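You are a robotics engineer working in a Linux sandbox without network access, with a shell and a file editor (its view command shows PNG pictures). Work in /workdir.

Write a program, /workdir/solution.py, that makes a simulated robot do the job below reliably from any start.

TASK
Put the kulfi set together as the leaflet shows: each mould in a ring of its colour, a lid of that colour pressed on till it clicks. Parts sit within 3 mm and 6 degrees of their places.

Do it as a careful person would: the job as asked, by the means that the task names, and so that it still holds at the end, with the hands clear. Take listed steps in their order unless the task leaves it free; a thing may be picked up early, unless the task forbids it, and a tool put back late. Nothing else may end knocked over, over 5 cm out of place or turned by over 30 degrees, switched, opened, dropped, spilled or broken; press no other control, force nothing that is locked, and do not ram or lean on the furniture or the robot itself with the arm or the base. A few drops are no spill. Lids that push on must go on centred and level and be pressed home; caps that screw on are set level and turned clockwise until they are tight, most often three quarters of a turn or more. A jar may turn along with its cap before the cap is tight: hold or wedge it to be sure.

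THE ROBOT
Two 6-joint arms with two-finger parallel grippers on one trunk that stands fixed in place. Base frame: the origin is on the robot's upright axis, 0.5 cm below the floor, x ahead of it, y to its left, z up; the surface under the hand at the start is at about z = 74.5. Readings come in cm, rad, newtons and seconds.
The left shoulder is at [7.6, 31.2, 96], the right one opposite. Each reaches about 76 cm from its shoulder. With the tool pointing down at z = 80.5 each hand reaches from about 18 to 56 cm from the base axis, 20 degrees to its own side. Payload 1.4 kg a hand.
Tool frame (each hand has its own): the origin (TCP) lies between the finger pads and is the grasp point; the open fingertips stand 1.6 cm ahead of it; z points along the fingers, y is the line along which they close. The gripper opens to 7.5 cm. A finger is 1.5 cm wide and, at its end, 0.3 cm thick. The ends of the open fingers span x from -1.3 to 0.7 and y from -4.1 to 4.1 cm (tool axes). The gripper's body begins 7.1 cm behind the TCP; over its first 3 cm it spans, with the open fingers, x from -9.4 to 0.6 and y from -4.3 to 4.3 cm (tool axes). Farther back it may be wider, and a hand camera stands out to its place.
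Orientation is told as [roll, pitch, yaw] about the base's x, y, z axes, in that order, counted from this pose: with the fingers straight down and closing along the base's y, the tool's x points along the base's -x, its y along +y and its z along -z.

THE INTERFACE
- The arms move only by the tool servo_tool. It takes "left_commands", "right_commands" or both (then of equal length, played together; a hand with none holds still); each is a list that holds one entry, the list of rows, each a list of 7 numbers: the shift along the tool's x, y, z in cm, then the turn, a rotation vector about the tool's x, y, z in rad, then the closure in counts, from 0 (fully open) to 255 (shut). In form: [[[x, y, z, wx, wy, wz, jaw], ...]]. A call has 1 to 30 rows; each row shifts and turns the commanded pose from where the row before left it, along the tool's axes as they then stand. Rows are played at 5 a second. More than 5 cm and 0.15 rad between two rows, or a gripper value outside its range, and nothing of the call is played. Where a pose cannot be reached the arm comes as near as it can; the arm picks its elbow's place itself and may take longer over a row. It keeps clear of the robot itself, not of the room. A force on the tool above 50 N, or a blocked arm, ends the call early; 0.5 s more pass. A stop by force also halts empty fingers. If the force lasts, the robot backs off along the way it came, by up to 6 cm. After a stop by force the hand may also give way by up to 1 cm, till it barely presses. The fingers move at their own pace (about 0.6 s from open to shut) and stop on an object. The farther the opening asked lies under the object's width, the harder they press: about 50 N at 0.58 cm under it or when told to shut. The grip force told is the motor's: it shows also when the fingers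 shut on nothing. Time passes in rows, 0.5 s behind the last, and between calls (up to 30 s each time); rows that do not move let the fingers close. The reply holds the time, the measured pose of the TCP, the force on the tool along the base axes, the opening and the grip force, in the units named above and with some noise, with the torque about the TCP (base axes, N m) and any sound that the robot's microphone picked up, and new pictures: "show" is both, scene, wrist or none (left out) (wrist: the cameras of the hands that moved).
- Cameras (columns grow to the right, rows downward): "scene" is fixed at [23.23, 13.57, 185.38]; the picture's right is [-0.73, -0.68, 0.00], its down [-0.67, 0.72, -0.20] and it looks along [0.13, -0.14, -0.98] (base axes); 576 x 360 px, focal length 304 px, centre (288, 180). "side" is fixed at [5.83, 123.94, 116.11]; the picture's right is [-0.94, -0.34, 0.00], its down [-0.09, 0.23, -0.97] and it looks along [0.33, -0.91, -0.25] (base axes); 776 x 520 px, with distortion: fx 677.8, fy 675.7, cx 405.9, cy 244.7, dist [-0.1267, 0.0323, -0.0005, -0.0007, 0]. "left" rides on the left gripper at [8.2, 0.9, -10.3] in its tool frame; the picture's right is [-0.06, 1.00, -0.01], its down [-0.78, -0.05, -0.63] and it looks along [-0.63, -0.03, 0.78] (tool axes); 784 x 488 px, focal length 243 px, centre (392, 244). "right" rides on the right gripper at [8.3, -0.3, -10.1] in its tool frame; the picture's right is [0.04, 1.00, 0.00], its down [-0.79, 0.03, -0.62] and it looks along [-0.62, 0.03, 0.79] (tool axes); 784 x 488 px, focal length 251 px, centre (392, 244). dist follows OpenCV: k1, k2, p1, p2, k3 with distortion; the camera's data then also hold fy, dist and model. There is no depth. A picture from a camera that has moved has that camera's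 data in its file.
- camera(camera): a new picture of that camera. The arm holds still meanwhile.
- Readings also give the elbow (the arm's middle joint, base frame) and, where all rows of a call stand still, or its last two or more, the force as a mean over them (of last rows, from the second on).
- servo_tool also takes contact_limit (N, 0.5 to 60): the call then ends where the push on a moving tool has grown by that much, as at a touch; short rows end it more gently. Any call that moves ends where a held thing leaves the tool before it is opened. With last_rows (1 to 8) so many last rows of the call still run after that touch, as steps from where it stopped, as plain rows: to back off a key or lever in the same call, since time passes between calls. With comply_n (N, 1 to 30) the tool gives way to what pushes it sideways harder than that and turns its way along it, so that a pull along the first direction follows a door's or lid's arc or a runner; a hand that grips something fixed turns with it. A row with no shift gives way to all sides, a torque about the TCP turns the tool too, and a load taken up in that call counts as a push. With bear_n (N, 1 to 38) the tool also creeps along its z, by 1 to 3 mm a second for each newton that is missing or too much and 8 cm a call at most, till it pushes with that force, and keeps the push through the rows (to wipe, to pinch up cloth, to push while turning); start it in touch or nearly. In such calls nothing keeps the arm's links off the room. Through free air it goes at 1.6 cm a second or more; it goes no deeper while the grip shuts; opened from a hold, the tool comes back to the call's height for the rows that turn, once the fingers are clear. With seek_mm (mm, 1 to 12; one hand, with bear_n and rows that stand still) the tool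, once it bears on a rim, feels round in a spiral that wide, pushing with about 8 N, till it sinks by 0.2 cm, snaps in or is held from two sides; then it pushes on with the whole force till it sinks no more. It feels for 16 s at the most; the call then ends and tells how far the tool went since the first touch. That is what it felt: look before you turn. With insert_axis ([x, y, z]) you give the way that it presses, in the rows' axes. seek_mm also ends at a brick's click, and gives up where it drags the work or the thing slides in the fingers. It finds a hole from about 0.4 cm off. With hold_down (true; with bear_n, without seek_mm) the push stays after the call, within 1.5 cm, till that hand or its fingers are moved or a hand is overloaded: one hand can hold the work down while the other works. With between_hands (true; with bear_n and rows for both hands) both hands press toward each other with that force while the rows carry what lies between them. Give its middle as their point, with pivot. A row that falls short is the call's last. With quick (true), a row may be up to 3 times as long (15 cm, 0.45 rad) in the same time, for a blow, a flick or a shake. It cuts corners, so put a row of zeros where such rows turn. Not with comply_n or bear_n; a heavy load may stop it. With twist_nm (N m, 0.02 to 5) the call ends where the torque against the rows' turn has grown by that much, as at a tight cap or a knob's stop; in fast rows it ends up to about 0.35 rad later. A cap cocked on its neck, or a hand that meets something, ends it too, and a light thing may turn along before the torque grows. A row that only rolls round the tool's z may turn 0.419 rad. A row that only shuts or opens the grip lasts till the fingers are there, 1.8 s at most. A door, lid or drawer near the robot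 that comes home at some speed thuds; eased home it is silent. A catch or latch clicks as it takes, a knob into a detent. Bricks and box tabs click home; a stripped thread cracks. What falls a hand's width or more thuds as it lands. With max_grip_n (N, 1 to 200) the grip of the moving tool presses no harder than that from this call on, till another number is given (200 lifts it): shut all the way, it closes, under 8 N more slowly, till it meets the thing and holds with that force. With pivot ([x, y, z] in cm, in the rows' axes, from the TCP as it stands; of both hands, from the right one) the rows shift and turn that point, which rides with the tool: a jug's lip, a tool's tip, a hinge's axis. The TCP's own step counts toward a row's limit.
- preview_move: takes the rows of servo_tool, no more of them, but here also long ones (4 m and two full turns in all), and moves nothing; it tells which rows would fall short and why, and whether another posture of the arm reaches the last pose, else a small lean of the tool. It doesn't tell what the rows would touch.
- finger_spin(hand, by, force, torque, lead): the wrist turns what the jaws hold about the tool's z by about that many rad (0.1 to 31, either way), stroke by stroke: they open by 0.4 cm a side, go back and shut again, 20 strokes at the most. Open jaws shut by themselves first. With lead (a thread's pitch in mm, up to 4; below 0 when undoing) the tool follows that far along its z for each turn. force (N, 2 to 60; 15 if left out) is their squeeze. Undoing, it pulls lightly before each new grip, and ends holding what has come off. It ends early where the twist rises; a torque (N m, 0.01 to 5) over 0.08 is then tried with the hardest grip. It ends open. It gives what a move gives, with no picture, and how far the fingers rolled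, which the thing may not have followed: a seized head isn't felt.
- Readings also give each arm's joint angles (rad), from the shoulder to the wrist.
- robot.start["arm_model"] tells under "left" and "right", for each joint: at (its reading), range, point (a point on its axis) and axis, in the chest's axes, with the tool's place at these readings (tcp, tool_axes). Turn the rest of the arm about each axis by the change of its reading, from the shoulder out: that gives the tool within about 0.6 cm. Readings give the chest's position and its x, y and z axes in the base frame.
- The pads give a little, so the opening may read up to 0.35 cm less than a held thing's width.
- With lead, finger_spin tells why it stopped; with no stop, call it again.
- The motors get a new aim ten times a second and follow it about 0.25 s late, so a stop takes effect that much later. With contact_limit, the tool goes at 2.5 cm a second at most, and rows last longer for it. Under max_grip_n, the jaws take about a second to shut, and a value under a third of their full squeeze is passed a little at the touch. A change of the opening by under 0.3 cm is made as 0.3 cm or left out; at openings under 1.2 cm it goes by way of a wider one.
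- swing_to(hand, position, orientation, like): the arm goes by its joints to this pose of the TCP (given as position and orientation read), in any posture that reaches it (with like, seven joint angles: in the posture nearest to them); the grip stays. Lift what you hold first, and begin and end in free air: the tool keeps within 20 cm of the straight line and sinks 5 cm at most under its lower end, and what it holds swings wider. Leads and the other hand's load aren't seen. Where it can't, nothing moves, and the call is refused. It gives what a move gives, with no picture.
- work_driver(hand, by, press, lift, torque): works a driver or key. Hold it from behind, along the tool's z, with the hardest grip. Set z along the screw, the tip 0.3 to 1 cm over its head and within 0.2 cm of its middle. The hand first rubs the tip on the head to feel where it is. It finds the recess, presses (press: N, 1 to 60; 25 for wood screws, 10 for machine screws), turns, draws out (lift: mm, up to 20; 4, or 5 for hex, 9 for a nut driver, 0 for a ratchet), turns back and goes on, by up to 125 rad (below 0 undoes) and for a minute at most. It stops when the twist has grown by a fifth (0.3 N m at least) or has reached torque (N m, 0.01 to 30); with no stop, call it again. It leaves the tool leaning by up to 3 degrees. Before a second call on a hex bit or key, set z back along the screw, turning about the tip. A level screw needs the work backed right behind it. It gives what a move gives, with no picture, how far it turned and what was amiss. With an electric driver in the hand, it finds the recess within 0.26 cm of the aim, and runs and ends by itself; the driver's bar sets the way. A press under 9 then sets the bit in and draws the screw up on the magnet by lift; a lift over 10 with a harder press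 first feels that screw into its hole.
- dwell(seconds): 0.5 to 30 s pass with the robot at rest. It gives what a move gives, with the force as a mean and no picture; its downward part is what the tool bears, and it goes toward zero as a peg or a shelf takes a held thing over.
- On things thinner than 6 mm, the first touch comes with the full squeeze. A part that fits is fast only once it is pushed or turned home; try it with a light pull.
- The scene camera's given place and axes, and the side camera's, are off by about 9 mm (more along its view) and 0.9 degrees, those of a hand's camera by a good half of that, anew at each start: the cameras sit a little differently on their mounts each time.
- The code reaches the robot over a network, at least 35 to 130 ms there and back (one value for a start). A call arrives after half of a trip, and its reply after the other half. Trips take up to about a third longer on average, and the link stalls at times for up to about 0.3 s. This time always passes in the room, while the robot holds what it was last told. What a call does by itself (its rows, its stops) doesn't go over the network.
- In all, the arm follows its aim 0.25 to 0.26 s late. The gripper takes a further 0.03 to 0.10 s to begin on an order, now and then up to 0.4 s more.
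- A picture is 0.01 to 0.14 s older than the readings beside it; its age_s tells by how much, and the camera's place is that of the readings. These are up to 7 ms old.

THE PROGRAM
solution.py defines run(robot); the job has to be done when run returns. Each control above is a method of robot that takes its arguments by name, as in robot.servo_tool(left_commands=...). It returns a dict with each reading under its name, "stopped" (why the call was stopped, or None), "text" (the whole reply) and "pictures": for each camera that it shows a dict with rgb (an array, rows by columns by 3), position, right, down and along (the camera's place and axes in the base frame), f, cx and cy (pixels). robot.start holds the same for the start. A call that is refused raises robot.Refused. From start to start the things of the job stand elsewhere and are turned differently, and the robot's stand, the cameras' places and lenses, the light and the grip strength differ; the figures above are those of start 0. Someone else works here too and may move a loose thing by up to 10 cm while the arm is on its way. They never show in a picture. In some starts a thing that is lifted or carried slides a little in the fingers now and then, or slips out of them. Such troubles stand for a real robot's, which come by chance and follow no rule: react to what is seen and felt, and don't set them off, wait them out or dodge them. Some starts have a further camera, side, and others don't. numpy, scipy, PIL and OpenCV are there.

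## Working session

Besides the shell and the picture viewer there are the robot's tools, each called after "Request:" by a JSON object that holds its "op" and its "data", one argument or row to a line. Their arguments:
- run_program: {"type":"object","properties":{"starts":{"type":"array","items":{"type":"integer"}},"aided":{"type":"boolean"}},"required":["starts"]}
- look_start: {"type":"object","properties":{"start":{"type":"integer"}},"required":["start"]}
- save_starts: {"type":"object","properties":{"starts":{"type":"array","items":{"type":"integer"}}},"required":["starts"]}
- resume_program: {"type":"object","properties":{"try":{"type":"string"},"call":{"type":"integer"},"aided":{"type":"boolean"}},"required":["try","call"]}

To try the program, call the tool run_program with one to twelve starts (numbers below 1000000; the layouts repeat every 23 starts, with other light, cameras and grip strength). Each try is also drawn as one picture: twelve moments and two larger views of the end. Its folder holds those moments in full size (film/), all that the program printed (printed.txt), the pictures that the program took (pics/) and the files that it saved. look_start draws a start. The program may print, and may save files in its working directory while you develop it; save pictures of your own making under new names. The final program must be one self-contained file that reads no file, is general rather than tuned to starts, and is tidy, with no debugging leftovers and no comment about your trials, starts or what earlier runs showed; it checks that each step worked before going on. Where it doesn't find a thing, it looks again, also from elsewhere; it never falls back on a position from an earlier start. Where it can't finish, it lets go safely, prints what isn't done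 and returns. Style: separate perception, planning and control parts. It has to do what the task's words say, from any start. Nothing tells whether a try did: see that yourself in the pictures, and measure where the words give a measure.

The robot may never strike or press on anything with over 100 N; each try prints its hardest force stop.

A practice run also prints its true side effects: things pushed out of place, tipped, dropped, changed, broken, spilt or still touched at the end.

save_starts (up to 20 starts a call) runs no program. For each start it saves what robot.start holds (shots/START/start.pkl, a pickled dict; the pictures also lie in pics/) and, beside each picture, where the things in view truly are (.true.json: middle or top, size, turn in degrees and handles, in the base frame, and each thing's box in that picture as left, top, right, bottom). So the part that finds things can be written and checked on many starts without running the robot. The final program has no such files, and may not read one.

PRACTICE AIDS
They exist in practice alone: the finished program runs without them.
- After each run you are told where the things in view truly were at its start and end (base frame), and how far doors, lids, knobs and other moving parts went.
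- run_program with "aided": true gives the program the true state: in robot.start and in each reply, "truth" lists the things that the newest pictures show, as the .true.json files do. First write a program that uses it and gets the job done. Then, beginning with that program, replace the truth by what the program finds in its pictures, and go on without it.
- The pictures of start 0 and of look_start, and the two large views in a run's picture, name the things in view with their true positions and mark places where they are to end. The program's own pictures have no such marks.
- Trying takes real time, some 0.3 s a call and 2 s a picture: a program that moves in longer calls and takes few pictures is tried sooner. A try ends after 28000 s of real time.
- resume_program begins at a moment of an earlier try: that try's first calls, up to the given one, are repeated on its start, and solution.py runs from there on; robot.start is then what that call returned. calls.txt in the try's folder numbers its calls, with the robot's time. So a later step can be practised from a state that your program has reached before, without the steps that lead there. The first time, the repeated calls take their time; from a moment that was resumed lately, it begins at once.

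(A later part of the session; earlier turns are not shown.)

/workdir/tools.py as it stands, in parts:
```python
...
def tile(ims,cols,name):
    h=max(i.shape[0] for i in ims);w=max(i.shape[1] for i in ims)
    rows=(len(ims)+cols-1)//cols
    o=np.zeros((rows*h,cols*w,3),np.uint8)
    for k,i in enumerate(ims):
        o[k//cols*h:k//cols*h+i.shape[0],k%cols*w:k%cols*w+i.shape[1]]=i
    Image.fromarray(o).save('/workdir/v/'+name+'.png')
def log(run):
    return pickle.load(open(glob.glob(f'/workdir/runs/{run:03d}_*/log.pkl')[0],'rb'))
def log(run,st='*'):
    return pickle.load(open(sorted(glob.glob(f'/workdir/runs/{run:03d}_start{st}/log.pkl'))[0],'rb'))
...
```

```bash
cd /workdir && ls -la . src exp runs && cat src/a_head.py && cat tools.py
```

```text
.:
total 52
drwxr-xr-x  9 agent agent 4096 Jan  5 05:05 .
drwxr-xr-x 22 root  root  4096 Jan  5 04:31 ..
drwxr-xr-x  2 agent agent 4096 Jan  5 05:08 exp
drwxr-xr-x  2 agent agent 4096 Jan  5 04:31 pics
drwxr-xr-x 16 agent agent 4096 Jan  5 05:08 runs
drwxr-xr-x 34 agent agent 4096 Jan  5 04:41 shots
-rw-r--r--  1 agent agent 6414 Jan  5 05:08 solution.py
drwxr-xr-x  2 agent agent 4096 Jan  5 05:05 src
drwxr-xr-x  3 agent agent 4096 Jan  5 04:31 start0
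-rw-r--r--  1 agent agent 1721 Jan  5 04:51 tools.py
drwxr-xr-x  2 agent agent 4096 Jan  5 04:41 v

exp:
total 48
drwxr-xr-x 2 agent agent 4096 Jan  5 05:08 .
drwxr-xr-x 9 agent agent 4096 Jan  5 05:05 ..
-rw-r--r-- 1 agent agent 3682 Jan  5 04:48 base.py
-rw-r--r-- 1 agent agent 1081 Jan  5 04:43 e1.py
-rw-r--r-- 1 agent agent 3180 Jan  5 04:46 e2.py
-rw-r--r-- 1 agent agent 1265 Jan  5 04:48 e3.py
-rw-r--r-- 1 agent agent 1309 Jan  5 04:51 e4.py
-rw-r--r-- 1 agent agent 1358 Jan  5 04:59 e5.py
-rw-r--r-- 1 agent agent 1078 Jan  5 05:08 e6.py
-rw-r--r-- 1 agent agent 5139 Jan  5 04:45 geom.py
-rw-r--r-- 1 agent agent 2670 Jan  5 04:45 vis0.py

runs:
total 64
drwxr-xr-x 16 agent agent 4096 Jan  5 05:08 .
drwxr-xr-x  9 agent agent 4096 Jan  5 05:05 ..
drwxr-xr-x  4 agent agent 4096 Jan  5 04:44 003_start0
drwxr-xr-x  4 agent agent 4096 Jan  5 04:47 004_start0
drwxr-xr-x  4 agent agent 4096 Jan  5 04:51 005_start0
drwxr-xr-x  4 agent agent 4096 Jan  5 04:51 005_start3
drwxr-xr-x  4 agent agent 4096 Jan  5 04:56 006_start0
drwxr-xr-x  3 agent agent 4096 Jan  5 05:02 007_start0
drwxr-xr-x  4 agent agent 4096 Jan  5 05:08 008_start1
drwxr-xr-x  4 agent agent 4096 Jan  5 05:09 008_start10
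drwxr-xr-x  4 agent agent 4096 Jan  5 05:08 008_start11
drwxr-xr-x  4 agent agent 4096 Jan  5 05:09 008_start15
drwxr-xr-x  4 agent agent 4096 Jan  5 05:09 008_start21
drwxr-xr-x  4 agent agent 4096 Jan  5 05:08 008_start25
drwxr-xr-x  4 agent agent 4096 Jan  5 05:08 008_start5
drwxr-xr-x  4 agent agent 4096 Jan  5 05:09 008_start8

src:
total 16
drwxr-xr-x 2 agent agent 4096 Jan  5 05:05 .
drwxr-xr-x 9 agent agent 4096 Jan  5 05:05 ..
-rw-r--r-- 1 agent agent 5336 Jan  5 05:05 a_head.py
"""Put the kulfi set together: moulds into the rings of their colour, then lids on till they click.

Parts of this file: geometry, world model, perception, planning, control, the job.
Lengths are in cm, angles in rad, poses are 4 x 4 matrices in the base frame.
"""
import itertools
from dataclasses import dataclass, field

import cv2
import numpy as np
from scipy import ndimage
from scipy.spatial.transform import Rotation

HANDS = {"left": 1, "right": -1}
UP = np.array([0.0, 0.0, 1.0])
DEG = np.pi / 180


# ======================================================================================
# Geometry
# ======================================================================================

def turn(vector):
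    return cv2.Rodrigues(np.asarray(vector, float))[0]


def turn_vector(matrix):
    return Rotation.from_matrix(matrix).as_rotvec()


def pose(rotation=np.eye(3), position=(0, 0, 0)):
    result = np.eye(4)
    result[:3, :3], result[:3, 3] = rotation, position
    return result


def inverse(frame):
    return pose(frame[:3, :3].T, -frame[:3, :3].T @ frame[:3, 3])


def apply(frame, points):
    return np.asarray(points) @ frame[:3, :3].T + frame[:3, 3]


def shifted(frame, shift):
    return pose(frame[:3, :3], frame[:3, 3] + shift)


def nudged(frame, twist):
    """The frame shifted by twist[:3] and turned about its own origin by twist[3:]."""
    return pose(turn(twist[3:]) @ frame[:3, :3], frame[:3, 3] + twist[:3])


def twist_between(start, end):
    return np.r_[end[:3, 3] - start[:3, 3], turn_vector(end[:3, :3] @ start[:3, :3].T)]


def swing(start, end):
    """The shortest turn that takes one unit vector to another."""
    axis = np.cross(start, end)
    sine = np.linalg.norm(axis)
    return turn(axis / max(sine, 1e-9) * np.arctan2(sine, start @ end))


def lean_of(frame):
    return float(np.arccos(np.clip(frame[2, 2], -1, 1)))


def bearing(vector):
    return float(np.arctan2(vector[1], vector[0]))


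def ramp(value, low, high):
    return np.clip((value - low) / (high - low), 0, 1)


FINGERS_DOWN = np.diag([-1.0, 1.0, -1.0])


def hand_turn(heading, tilt):
    """Tool axes with the fingers closing level and tilted from straight down toward a heading."""
    return turn(UP * heading) @ turn([0, -tilt, 0]) @ FINGERS_DOWN


class Kinematics:
    """One arm's chain of six joints, as the robot describes it."""

    JOINTS = [0, 1, 3, 4, 5, 6]
    LEAST_ELBOW_BEND = 0.42

    def __init__(self, start, hand):
        model = start["arm_model"][hand]
        chest = pose(np.array(start["chest axes"]).T, start["chest position"])
        self.home = np.array(model["at"])[self.JOINTS]
        self.low, self.high = np.array(model["range"])[self.JOINTS].T + [[0.08], [-0.08]]
        self.low[2] = self.LEAST_ELBOW_BEND
        self.points = apply(chest, np.array(model["point"])[self.JOINTS])
        axes = np.array(model["axis"])[self.JOINTS] @ chest[:3, :3].T
        self.axes = axes / np.linalg.norm(axes, axis=1, keepdims=True)
        tool = Rotation.from_matrix(chest[:3, :3] @ np.array(model["tool_axes"]).T)
        self.home_tool = pose(tool.as_matrix(), apply(chest, model["tcp"]))
        self.foot = self.points[0]

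    def chain(self, joints):
        """The tool's pose, and a point on and the direction of each joint's axis."""
        rotation, shift = np.eye(3), np.zeros(3)
        points, axes = np.empty((6, 3)), np.empty((6, 3))
        for i, angle in enumerate(joints - self.home):
            points[i], axes[i] = rotation @ self.points[i] + shift, rotation @ self.axes[i]
            rotation = rotation @ turn(self.axes[i] * angle)
            shift = points[i] - rotation @ self.points[i]
        return pose(rotation, shift) @ self.home_tool, points, axes

    def tool(self, joints):
        return self.chain(joints)[0]

    def jacobian(self, joints):
        tool, points, axes = self.chain(joints)
        return tool, np.hstack([np.cross(axes, tool[:3, 3] - points), axes]).T

    def solve(self, target, seed=None):
        """Joint angles that give the tool pose, whatever their limits, or None."""
        if seed is None:
            yaw = bearing(target[:3, 3] - self.foot) - bearing(self.points[1] - self.foot)
            seed = [self.home[0] + yaw * self.axes[0, 2], 0.6, 1.4, 0.7, np.pi / 2, 0.0]
        joints = np.array(seed, float)
        for _ in range(16):
            tool, jacobian = self.jacobian(joints)
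            error = twist_between(tool, target)
            if np.abs(error).max() < 1e-4:
                return joints
            step = np.linalg.lstsq(jacobian, error, rcond=None)[0]
            joints += step * min(1.0, 0.5 / np.abs(step).max())
            if joints[2] < 0.02:
                break
        return None

    def reach(self, target, seed=None):
        """Joint angles that give the tool pose well within their limits, or None."""
        joints = self.solve(target, seed)
        if joints is None or np.any(joints < self.low) or np.any(joints > self.high):
            return None
        return joints

    def polar(self, angle, radius, height, tilt, twist=0.0):
        """A tool pose told by bearing and distance from the arm's foot."""
        place = self.foot[:2] + radius * np.array([np.cos(angle), np.sin(angle)])
        return pose(hand_turn(angle + twist, tilt), [*place, height])
import pickle,json,glob,numpy as np,cv2
from PIL import Image
def start(n): return pickle.load(open(f'/workdir/shots/{n}/start.pkl','rb'))
def truth(n):
    out=[]
    for f in sorted(glob.glob(f'/workdir/shots/{n}/pics/*.true.json'),key=lambda f:'scene' not in f):
        for t in json.load(open(f))['things']:
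            if not any(o['name']==t['name'] and o['centre']==t['centre'] for o in out): out.append(t)
    return out
def tile(ims,cols,name):
    h=max(i.shape[0] for i in ims);w=max(i.shape[1] for i in ims)
    rows=(len(ims)+cols-1)//cols
    o=np.zeros((rows*h,cols*w,3),np.uint8)
    for k,i in enumerate(ims):
        o[k//cols*h:k//cols*h+i.shape[0],k%cols*w:k%cols*w+i.shape[1]]=i
    Image.fromarray(o).save('/workdir/v/'+name+'.png')
def log(run):
    return pickle.load(open(glob.glob(f'/workdir/runs/{run:03d}_*/log.pkl')[0],'rb'))
def log(run,st='*'):
    return pickle.load(open(sorted(glob.glob(f'/workdir/runs/{run:03d}_start{st}/log.pkl'))[0],'rb'))
def plot(series,w=520,h=300,title='',line=True):
    im=np.full((h,w,3),255,np.uint8);A=np.concatenate([np.c_[x,y] for x,y in series]);lo,hi=A.min(0),A.max(0)
    f=lambda P:(((P-lo)/(hi-lo+1e-9))*[w-20,-(h-30)]+[10,h-10]).astype(np.int32)
    z=f(np.zeros(2));cv2.line(im,(0,int(z[1])),(w,int(z[1])),(200,200,200));cv2.line(im,(int(z[0]),0),(int(z[0]),h),(200,200,200))
    for (x,y),c in zip(series,[(220,0,0),(0,0,220),(0,150,0),(200,120,0),(120,0,160),(0,0,0)]):
        P=f(np.c_[x,y])
        if line:cv2.polylines(im,[P],False,c,1,cv2.LINE_AA)
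        for p in P:cv2.circle(im,tuple(map(int,p)),2,c,-1)
    cv2.putText(im,title+' x%.3g..%.3g y%.3g..%.3g'%(lo[0],hi[0],lo[1],hi[1]),(5,14),0,.45,(0,0,0));im[0]=0;im[:,0]=0
    return im
```

```bash
cd /workdir && cat exp/vis0.py exp/geom.py exp/e6.py exp/base.py
```

```text
import numpy as np, cv2
from scipy.spatial.transform import Rotation as Rot
COLOURS={'pink':(338.,22.,0.22),'yellow':(42.,13.,0.56),'green':(122.,30.,0.26)}
def ramp(x,lo,hi): return np.clip((x-lo)/(hi-lo),0,1)
class View:
    def __init__(s,pic):
        s.R=np.column_stack([pic['right'],pic['down'],pic['along']]); u,_,vt=np.linalg.svd(s.R); s.R=u@vt
        s.p=np.array(pic['position'],float); s.f=pic['f']; s.c=np.array([pic['cx']-.5,pic['cy']-.5])
        rgb=pic['rgb'].astype(np.float32)/255
        soft=cv2.GaussianBlur(rgb,(0,0),0.7)
        px=soft[::4,::4].reshape(-1,3); px=px[(px.min(1)>0.72*px.max(1))&(px.max(1)>0.12)]
        w=np.median(px/px.mean(1,keepdims=True),axis=0)
        s.rgb=rgb/w
        h,sat,v=cv2.split(cv2.cvtColor(soft/w,cv2.COLOR_RGB2HSV)); sat=sat*v/(v+0.02)
        s.member={}
        for c,(h0,dh,s0) in COLOURS.items():
            s.member[c]=(ramp(-abs((h-h0+180)%360-180),-dh-4,-dh+4)*ramp(sat,s0-.08,s0+.08)).astype(np.float32)
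    def project(s,P):
        Q=(P-s.p)@s.R
        return s.c+s.f*Q[...,:2]/np.maximum(Q[...,2:],1e-3),Q[...,2]
def sample(im,uv):
    return cv2.remap(im,uv[...,0].astype(np.float32),uv[...,1].astype(np.float32),cv2.INTER_LINEAR,borderMode=cv2.BORDER_REPLICATE)
def find_edges(view,colour,uv,n,reach):
    t=np.arange(-reach-3,reach+3.01,0.5)
    m=sample(view.member[colour],uv[:,None]+t[None,:,None]*n[:,None])
    k=np.array([1,1,1,1,1,.5,0,-.5,-1,-1,-1,-1,-1],np.float32)/5.5
    sc=cv2.filter2D(m,-1,k[None])[:,6:-6]; t=t[6:-6]
    i=np.argmax(sc*(1-0.4*(t/reach)**2),axis=1); d=t[i]; ok=sc[np.arange(len(i)),i]>0.5
    u=np.arange(-2.5,2.51,0.25)
    for _ in range(2):
        c=sample(view.rgb,uv[:,None]+(d[:,None]+u)[...,None]*n[:,None])
        a,b=c[:,:3].mean(1),c[:,-3:].mean(1)
        g=np.einsum('nkc,nc->nk',c[:,:-1]-c[:,1:],a-b); g=np.maximum(g,0)**2
        d=d+(g*(u[1:]-.125)).sum(1)/(g.sum(1)+1e-12)
    H,W=view.rgb.shape[:2]; q=uv+d[:,None]*n
    ok&=(q[:,0]>3)&(q[:,0]<W-4)&(q[:,1]>3)&(q[:,1]<H-4)
    return d,ok,b
N=72
ANG=np.arange(N)*2*np.pi/N
CIRC=np.column_stack([np.cos(ANG),np.sin(ANG),0*ANG])
def lathe(profile): return np.concatenate([CIRC*r+[0,0,z] for r,z in profile])
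def outline(view,P,gap=3.):
    uv,z=view.project(P)
    if z.min()<2: return None
    i=cv2.convexHull(uv.astype(np.float32),returnPoints=False)[:,0]; j=np.roll(i,-1)
    e=uv[j]-uv[i]; L=np.linalg.norm(e,axis=1)+1e-9; S=np.r_[0,np.cumsum(L)]
    s=np.linspace(0,S[-1],int(np.clip(S[-1]/gap,16,200)),endpoint=False); k=np.searchsorted(S,s,'right')-1
    a=(s-S[k])/L[k]; a=a*z[i[k]]/(a*z[i[k]]+(1-a)*z[j[k]])
    n=np.column_stack([e[k,1],-e[k,0]])/L[k,None]
    return i[k],j[k],a,n
import sys; sys.path[:0]=['/workdir','/workdir/exp']
from tools import *; from vis0 import *
from scipy.optimize import least_squares
from scipy.sparse import lil_matrix
np.set_printoptions(precision=3,suppress=True,linewidth=200)
L=log(3); S=0.95; Z=74.5
G=dict(px=7.,py=7.,ro=2.9,ri=1.9,rt=.08,rd=.4,mr=2.2,mb=1.35,mk=7.2,mh=8.8,mm=1.78,lr=2.6,lh=0.95,kr=.7,kh=2.8,rz=4.5)
names=list(G); g=np.array([G[k] for k in names])
sv=View(L[0][2]['pictures']['scene'])
T0=L[0][2]['truth']
cols=['yellow','yellow','green','green','pink','pink']
def pieces(g,truth,dx):
    G=dict(zip(names,g)); out=[]
    for t in truth:
        c=np.array([*t['centre'][:2],Z])
        if t['name']=='kulfi stand':
            k=13 if t['centre'][1]>8 else 0
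            R=Rot.from_euler('z',np.radians(t['yaw'])+dx[k,2]*.15).as_matrix()
            for i in range(3):
                for j in(-.5,.5):
                    o=c+[*dx[k,:2],0]+R@[(i-1)*G['px']*S,j*G['py']*S,0]
                    out.append((cols[2*i],o+S*lathe([(G['ro'],G['rz']),(G['ro'],G['rz']-G['rt'])]),1,None))
                    a=o+S*lathe([(G['ri'],G['rz'])]);b=o+S*lathe([(G['ri'],G['rz']-G['rd'])])
                    out.append((cols[2*i],a,-1,b));out.append((cols[2*i],b,-1,a))
        elif 'mould' in t['name']:
            k=[i for i,u in enumerate(T0) if u['centre']==t['centre']][0]; c=c+[*dx[k,:2],0]
            if t['name']=='kulfi mould':
                out.append((cols[k-1],c+S*lathe([(G['mb'],0),(G['mm'],3.6),(G['mr'],G['mk']),(G['mr'],G['mh'])]),1,None))
            else:
                a=c+S*lathe([(G['lr'],0),(G['lr'],G['lh'])]);b=c+S*lathe([(G['kr'],1),(G['kr'],G['kh'])])
                out.append((cols[k-7],a,1,b));out.append((cols[k-7],b,1,a))
    return out
F=[e for e in L if 'left' in e[2]['pictures']]
V=[View(e[2]['pictures']['left']) for e in F]
V0=[(v.R.copy(),v.p.copy(),v.f) for v in V]
def setv(k,x,df): V[k].R=Rot.from_rotvec(x[:3]).as_matrix()@V0[k][0];V[k].p=V0[k][1]+x[3:];V[k].f=V0[k][2]*(1+df)
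X=np.zeros((len(V),6));dx=np.zeros((14,3));df=0
for k,v in enumerate(V):
    pcs=[p for p in pieces(g,F[k][2]['truth'],dx) if p[2]==1]
    bl={c:cv2.GaussianBlur(v.member[c],(0,0),3) for c in COLOURS}
    pts={c:np.concatenate([(p[1]*.8+.2*p[1].mean(0))[::9] for p in pcs if p[0]==c]) for c in COLOURS}
    best=(-1,);rng=np.random.default_rng(0);x=np.zeros(6)
    for sg in(1,.6,.3,.15):
        for _ in range(500):
            y=x+rng.normal(size=6)*sg*np.array([.04]*3+[.7]*3);setv(k,y,0)
            sc=sum(sample(bl[c],v.project(pts[c])[0][None]).sum() for c in COLOURS)
            if sc>best[0]:best=(sc,y)
        x=best[1]
    X[k]=x
def inside(v,P,uv):
    h=cv2.convexHull(v.project(P)[0].astype(np.float32));return np.array([cv2.pointPolygonTest(h,(float(a),float(b)),True) for a,b in uv])
g0=g.copy()
for it,reach in enumerate((12,8,5,4,3,3,2,2)):
    obs=[]
    for k,v in enumerate(V):
        setv(k,X[k],df);o=[]
        for m,(c,P,sg,other) in enumerate(pieces(g,F[k][2]['truth'],dx)):
            r=outline(v,P)
            if r is None: continue
            i,j,a,n=r;n=n*sg;uv=v.project(P[i]+a[:,None]*(P[j]-P[i]))[0]
            d,ok,b=find_edges(v,c,uv,n,reach)
            if other is not None: ok&=inside(v,other,uv)*sg<0
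            o.append((m,i[ok],j[ok],a[ok],n[ok],(uv+d[:,None]*n)[ok]))
        obs.append(o)
    def resk(k,x,g,dx,df):
        setv(k,x,df);pc=pieces(g,F[k][2]['truth'],dx)
        return np.concatenate([((V[k].project(pc[m][1][i]*(1-a[:,None])+a[:,None]*pc[m][1][j])[0]-q)*n).sum(1) for m,i,j,a,n,q in obs[k]])
    sh=np.r_[g,dx.ravel(),df];ng=len(g);ns=len(sh)
    for _ in range(2):
        H=np.zeros((ns+6*len(V),)*2);b=np.zeros(len(H))
        for k in range(len(V)):
            f=lambda y:resk(k,y[ns:],y[:ng],y[ng:ns-1].reshape(-1,3),y[ns-1]);y=np.r_[sh,X[k]];r=f(y)
            J=np.array([(f(y+1e-5*e)-r)/1e-5 if it>2 or i>=ns else 0*r for i,e in enumerate(np.eye(len(y)))]).T
            w=1/(1+(r/(reach/5))**2)**2;idx=np.r_[:ns,ns+6*k:ns+6*k+6]
            H[np.ix_(idx,idx)]+=J.T@(J*w[:,None]);b[idx]-=J.T@(w*r)
        pw=np.r_[[1/.3**2]*ng,[1/.02**2]*42,1/.02**2];H[:ns,:ns]+=np.diag(pw);b[:ns]-=pw*(sh-np.r_[g0,[0]*43])
        d=np.linalg.solve(H+1e-3*np.eye(len(H)),b);sh+=d[:ns];X+=d[ns:].reshape(-1,6)
    g,dx,df=sh[:ng],sh[ng:-1].reshape(-1,3),sh[-1]
print(dict(zip(names,g.round(3).tolist())),df);print(dx.T)
ims=[]
for k,v in enumerate(V):
    r=resk(k,X[k],g,dx,df);tcp=np.array(F[k][2]['left_position'])
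    Rt=Rot.from_euler('xyz',F[k][2]['left_orientation']).as_matrix()@np.diag([-1,1,-1])
    e=Rot.from_rotvec(X[k,:3]).apply(tcp-V0[k][1])+v.p-tcp
    print(k,len(r),np.median(abs(r)).round(2),'rot',np.degrees(X[k,:3]).round(1),'tool',np.degrees(Rt.T@X[k,:3]).round(1),'tcp',e.round(2),(Rt.T@e).round(2),F[k][1] and F[k][1]['tag'])
    im=cv2.resize(F[k][2]['pictures']['left']['rgb'],None,fx=2,fy=2)
    for c,P,sg,o in pieces(g,F[k][2]['truth'],dx):
        uv,z=v.project(P)
        if z.min()>2: cv2.polylines(im,[cv2.convexHull(((uv*2+.5)*16).astype(np.int32))],True,(0,255,255),1,cv2.LINE_AA,4)
    ims.append(im[::-1,::-1][330:])
tile([ims[4],ims[6]],1,'a')
import pickle
def rows_for(a,poses,jaw):
    out=[]
    for b in poses:
        d=inverse(a)@b;out.append([*map(float,d[:3,3]),*map(float,turn_vector(d[:3,:3])),jaw]);a=b
    return out
def run(robot):
    L=[('start',None,robot.start)];K={h:Kinematics(robot.start,h) for h in HANDS};q={h:K[h].home for h in HANDS}
    def go(t,show=None):
        c={}
        for h,T in t.items():
            g=K[h].reach(T);c[h+'_commands']=[rows_for(K[h].tool(q[h]),[K[h].tool(x) for x in np.linspace(q[h],g,17)[1:]],0)+[[0]*7]];q[h]=g
        r=robot.servo_tool(**c,**({'show':show} if show else {}));L.append(('servo',None,r))
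    def both(a,r,z,t,w=0,show=None): go({h:K[h].polar(s*a*DEG,r,z,t*DEG,s*w*DEG) for h,s in HANDS.items()},show)
    go({h:K[h].polar(bearing(K[h].home_tool[:3,3]-K[h].foot),22,107,20*DEG) for h in HANDS})
    both(75,21,107,22);L.append(('camera',None,robot.camera(camera='scene')))
    both(45,30,105,18,-50,'wrist')
    both(0,42,105,22,10,'wrist')
    both(-10,24,105,30,0,'wrist')
    both(-30,36,105,20,40,'wrist')
    pickle.dump(L,open('log.pkl','wb'))
import numpy as np, pickle, cv2
from scipy.spatial.transform import Rotation as Rot
R0=np.diag([-1.,1,-1])
def pose(R,p):
    T=np.eye(4);T[:3,:3]=R;T[:3,3]=p;return T
def tool_R(az,tilt):
    return Rot.from_euler('ZY',[az,-tilt]).as_matrix()@R0
BASE={'left':np.array([6,30.]),'right':np.array([6,-30.])}
class Bot:
    def __init__(s,robot):
        s.r=robot;s.last=robot.start;s.log=[('start',None,robot.start)]
        s.cmd={h:s.pose(h) for h in BASE}; s.jaw={h:0 for h in BASE}
    def pose(s,h):
        return pose(Rot.from_euler('xyz',s.last[h+'_orientation']).as_matrix()@R0,s.last[h+'_position'])
    def call(s,name,tag=None,**k):
        r=getattr(s.r,name)(**k); s.log.append((name,dict(k,tag=tag,cmd={h:c.copy() for h,c in s.cmd.items()}),r))
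        if 'left_position' in r or 'right_position' in r: s.last={**s.last,**r}
        return r
    def rows(s,A,B,jaw,step=3.,n=None):
        d=np.linalg.norm(B[:3,3]-A[:3,3]); w=Rot.from_matrix(A[:3,:3].T@B[:3,:3]).as_rotvec()
        n=n or max(1,int(np.ceil(max(d/step,np.linalg.norm(w)/0.12))))
        out=[];R=A[:3,:3]
        for i in range(n):
            out.append([*(R.T@(B[:3,3]-A[:3,3])/n),*(w/n),jaw]); R=R@Rot.from_rotvec(w/n).as_matrix()
        return [[float(x) for x in r] for r in out]
    def move(s,h,B,step=3.,jaw=None,tag=None,still=0,n=None,**k):
        if jaw is not None: s.jaw[h]=jaw
        rows=s.rows(s.cmd[h],B,s.jaw[h],step,n)+[[0,0,0,0,0,0,s.jaw[h]]]*still
        s.cmd[h]=B.copy()
        r=s.call('servo_tool',tag,**{h+'_commands':[rows]},**k)
        P=s.pose(h)
        print(tag,'t',r['t'],'err',(P[:3,3]-B[:3,3]).round(2),np.degrees(Rot.from_matrix(P[:3,:3]@B[:3,:3].T).as_rotvec()).round(1),'F',r.get(h+'_wrist_force'),'w',r.get(h+'_gripper_width'),r['stopped'])
        return r
    def save(s): pickle.dump(s.log,open('log.pkl','wb'))
def at(h,p,tilt,daz=0):
    d=np.array(p[:2])-BASE[h]
    return pose(tool_R(np.arctan2(d[1],d[0])+np.radians(daz),np.radians(tilt)),p)
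def settle(b,h,T,n=4,tol=0.08):
    for i in range(n):
        e=T[:3,3]-b.pose(h)[:3,3]
        if np.linalg.norm(e)<tol: break
        C=b.cmd[h].copy();C[:3,3]+=e;b.move(h,C,tag=' fix')
def near(r,name,p):
    return min((t for t in r['truth'] if t['name']==name),key=lambda t:np.linalg.norm(np.array(t['centre'])-p))
def shift(b,h,d,**k):
    C=b.cmd[h].copy();C[:3,3]+=d;return b.move(h,C,**k)
def extra(r):
    print('      ',{k:v for k,v in r.items() if not k.startswith(('left_','right_','chest','left joints')) and k not in('t','text','truth','pictures','arm_model')},r['left_gripper_force'],r['left_position'])
def rv(w): return cv2.Rodrigues(np.asarray(w,float))[0]
def lg(R): return Rot.from_matrix(R).as_rotvec()
J6=[0,1,3,4,5,6]
class Kin:
    def __init__(s,start,h):
        m=start['arm_model'][h];c=np.array(start['chest position']);A=np.array(start['chest axes']).T
        s.at=np.array(m['at'])[J6];s.lim=np.array(m['range'])[J6]
        s.pt=np.array(m['point'])[J6]@A.T+c;s.ax=np.array(m['axis'])[J6]@A.T;s.ax/=np.linalg.norm(s.ax,axis=1)[:,None]
        u,_,v=np.linalg.svd(A@np.array(m['tool_axes']).T);s.T=pose(u@v,A@m['tcp']+c)
    def fk(s,q):
        R=np.eye(3);t=np.zeros(3);P=[];A=[]
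        for p,a,d in zip(s.pt,s.ax,q-s.at):
            P.append(R@p+t);A.append(R@a);r=rv(a*d);t=t+R@(p-r@p);R=R@r
        T=pose(R,t)@s.T;P=np.array(P);A=np.array(A)
        return T,np.vstack([np.cross(A,T[:3,3]-P).T,A.T]),P
    def ik(s,T,q):
        q=q.copy()
        for _ in range(30):
            F,J,_=s.fk(q);e=np.r_[T[:3,3]-F[:3,3],lg(T[:3,:3]@F[:3,:3].T)]
            d=np.linalg.solve(J,e);q+=d*min(1,.3/abs(d).max())
            if abs(d).max()<1e-7:break
        return q
```

View /workdir/start0/pics/000_scene.png

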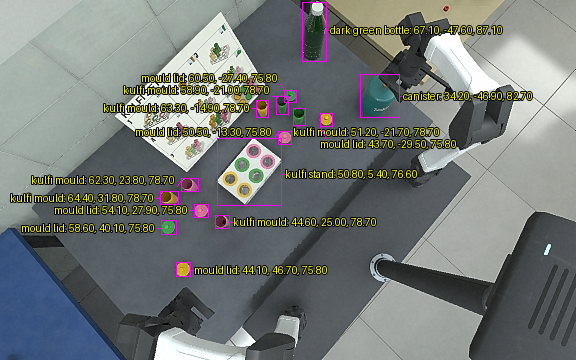

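View /workdir/start0/pics/000_side.png

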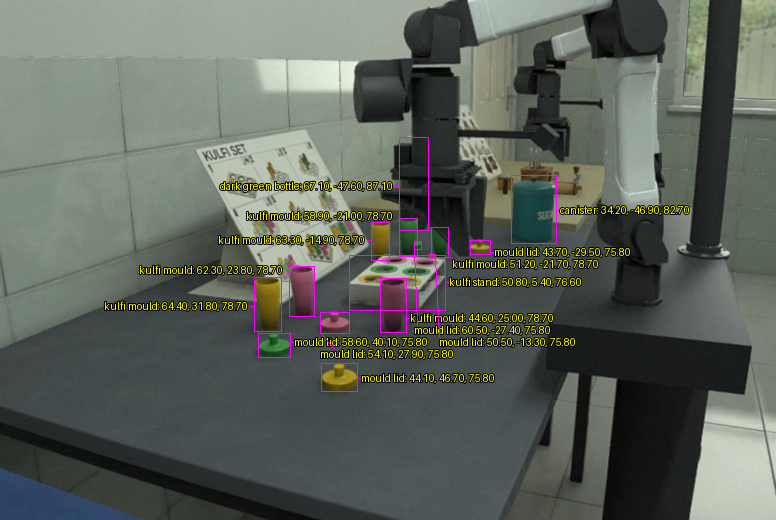

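```bash
cd /workdir && python -c "
from tools import *
L=log(8,5)
print(L[3][2]['pictures']['scene'].keys())
print({k:v for k,v in L[4][2]['pictures']['left'].items() if k!='rgb'})
for t in L[3][2].get('truth',L[0][2]['truth']): print(t)
ims=[L[i][2]['pictures'][h]['rgb'] for i in range(4,8) for h in ('left','right')]
tile([cv2.resize(i,None,fx=.9,fy=.9,interpolation=cv2.INTER_AREA) for i in ims],2,'a')
tile([cv2.resize(L[3][2]['pictures']['scene']['rgb'],None,fx=2,fy=2)],1,'b')
print(L[4][2]['text'])
"
```

```text
dict_keys(['position', 'right', 'down', 'along', 'f', 'cx', 'cy', 'age_s', 'rgb'])
{'position': array([ 15.9 ,  52.68, 112.39]), 'right': array([0.0769, 0.9969, 0.0188]), 'down': array([ 0.5366, -0.0573,  0.8419]), 'along': array([ 0.8403, -0.0547, -0.5393]), 'f': 263.1, 'cx': 392.0, 'cy': 244.0, 'age_s': 0.051}
{'name': 'kulfi stand', 'centre': [43.8, 13.5, 76.6], 'size': [23.5, 15.0, 4.8], 'yaw': -83.0, 'tilt': 0, 'foot_top_z': [74.2, 79.0]}
{'name': 'kulfi mould', 'centre': [43.0, 30.0, 78.9], 'size': [4.7, 4.7, 9.4], 'yaw': 81.0, 'tilt': 0, 'foot_top_z': [74.2, 83.6]}
{'name': 'kulfi mould', 'centre': [63.3, -1.1, 78.9], 'size': [4.7, 4.7, 9.4], 'yaw': 74.0, 'tilt': 0, 'foot_top_z': [74.2, 83.6]}
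{'name': 'kulfi mould', 'centre': [58.7, -7.8, 78.9], 'size': [4.7, 4.7, 9.4], 'yaw': 99.0, 'tilt': 0, 'foot_top_z': [74.2, 83.6]}
{'name': 'kulfi mould', 'centre': [65.1, 27.4, 78.9], 'size': [4.7, 4.7, 9.4], 'yaw': 128.0, 'tilt': 0, 'foot_top_z': [74.2, 83.6]}
{'name': 'kulfi mould', 'centre': [56.5, 17.7, 78.9], 'size': [4.7, 4.7, 9.4], 'yaw': 93.0, 'tilt': 0, 'foot_top_z': [74.2, 83.6]}
{'name': 'kulfi mould', 'centre': [35.5, -6.1, 78.9], 'size': [4.7, 4.7, 9.4], 'yaw': 63.0, 'tilt': 0, 'foot_top_z': [74.2, 83.6]}
{'name': 'mould lid', 'centre': [38.0, -21.5, 75.7], 'size': [5.6, 5.6, 3.0], 'yaw': 73.0, 'tilt': 0, 'foot_top_z': [74.2, 77.2]}
{'name': 'mould lid', 'centre': [56.6, 51.7, 75.7], 'size': [5.6, 5.6, 3.0], 'yaw': 82.0, 'tilt': 0, 'foot_top_z': [74.2, 77.2]}
{'name': 'mould lid', 'centre': [50.1, 36.9, 75.7], 'size': [5.6, 5.6, 3.0], 'yaw': 101.0, 'tilt': 0, 'foot_top_z': [74.2, 77.2]}
{'name': 'mould lid', 'centre': [69.7, -16.2, 75.7], 'size': [5.6, 5.6, 3.0], 'yaw': 81.0, 'tilt': 0, 'foot_top_z': [74.2, 77.2]}
{'name': 'mould lid', 'centre': [45.7, -12.8, 75.7], 'size': [5.6, 5.6, 3.0], 'yaw': 108.0, 'tilt': 0, 'foot_top_z': [74.2, 77.2]}
{'name': 'mould lid', 'centre': [35.7, 37.3, 75.7], 'size': [5.6, 5.6, 3.0], 'yaw': 132.0, 'tilt': 0, 'foot_top_z': [74.2, 77.2]}
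{'name': 'tumbler', 'centre': [17.0, 51.1, 78.8], 'size': [8.0, 7.8, 9.2], 'yaw': 43.0, 'tilt': 0, 'foot_top_z': [74.2, 83.4]}
t: 12.1
left_position: [26.87, 51.27, 105.02]
left_orientation: [0.009, -0.311, -0.071]
left_wrist_force: [-2.4, -1.1, -1.3]
left_wrist_torque: [0.06, 0.02, 0.05]
left_gripper_width: 7.5
left_gripper_force: 0.1
left_joint angles: [-0.815, 0.052, 0.0, 1.475, 1.408, 1.337, -0.86]
left_elbow: [8.3, 32.5, 122.4]
right_position: [26.98, -51.26, 104.91]
right_orientation: [-0.005, -0.309, 0.079]
right_wrist_force: [-1.2, 2.3, -1.6]
right_wrist_torque: [-0.02, 0.0, -0.07]
right_gripper_width: 7.5
right_gripper_force: 0.1
right_joint angles: [-0.813, 0.058, 0.0, 1.473, 1.408, 1.335, -0.867]
right_elbow: [8.42, -32.6, 122.4]
left joints allow a turn about the tool's z of: [1.047, -3.142]
right joints allow a turn about the tool's z of: [3.142, -1.047]
chest position: [0.0, 0.01, 96.0]
chest axes: [[1.0, 0.0, 0.0], [0.0, 1.0, 0.0], [0.0, 0.0, 1.0]]
```

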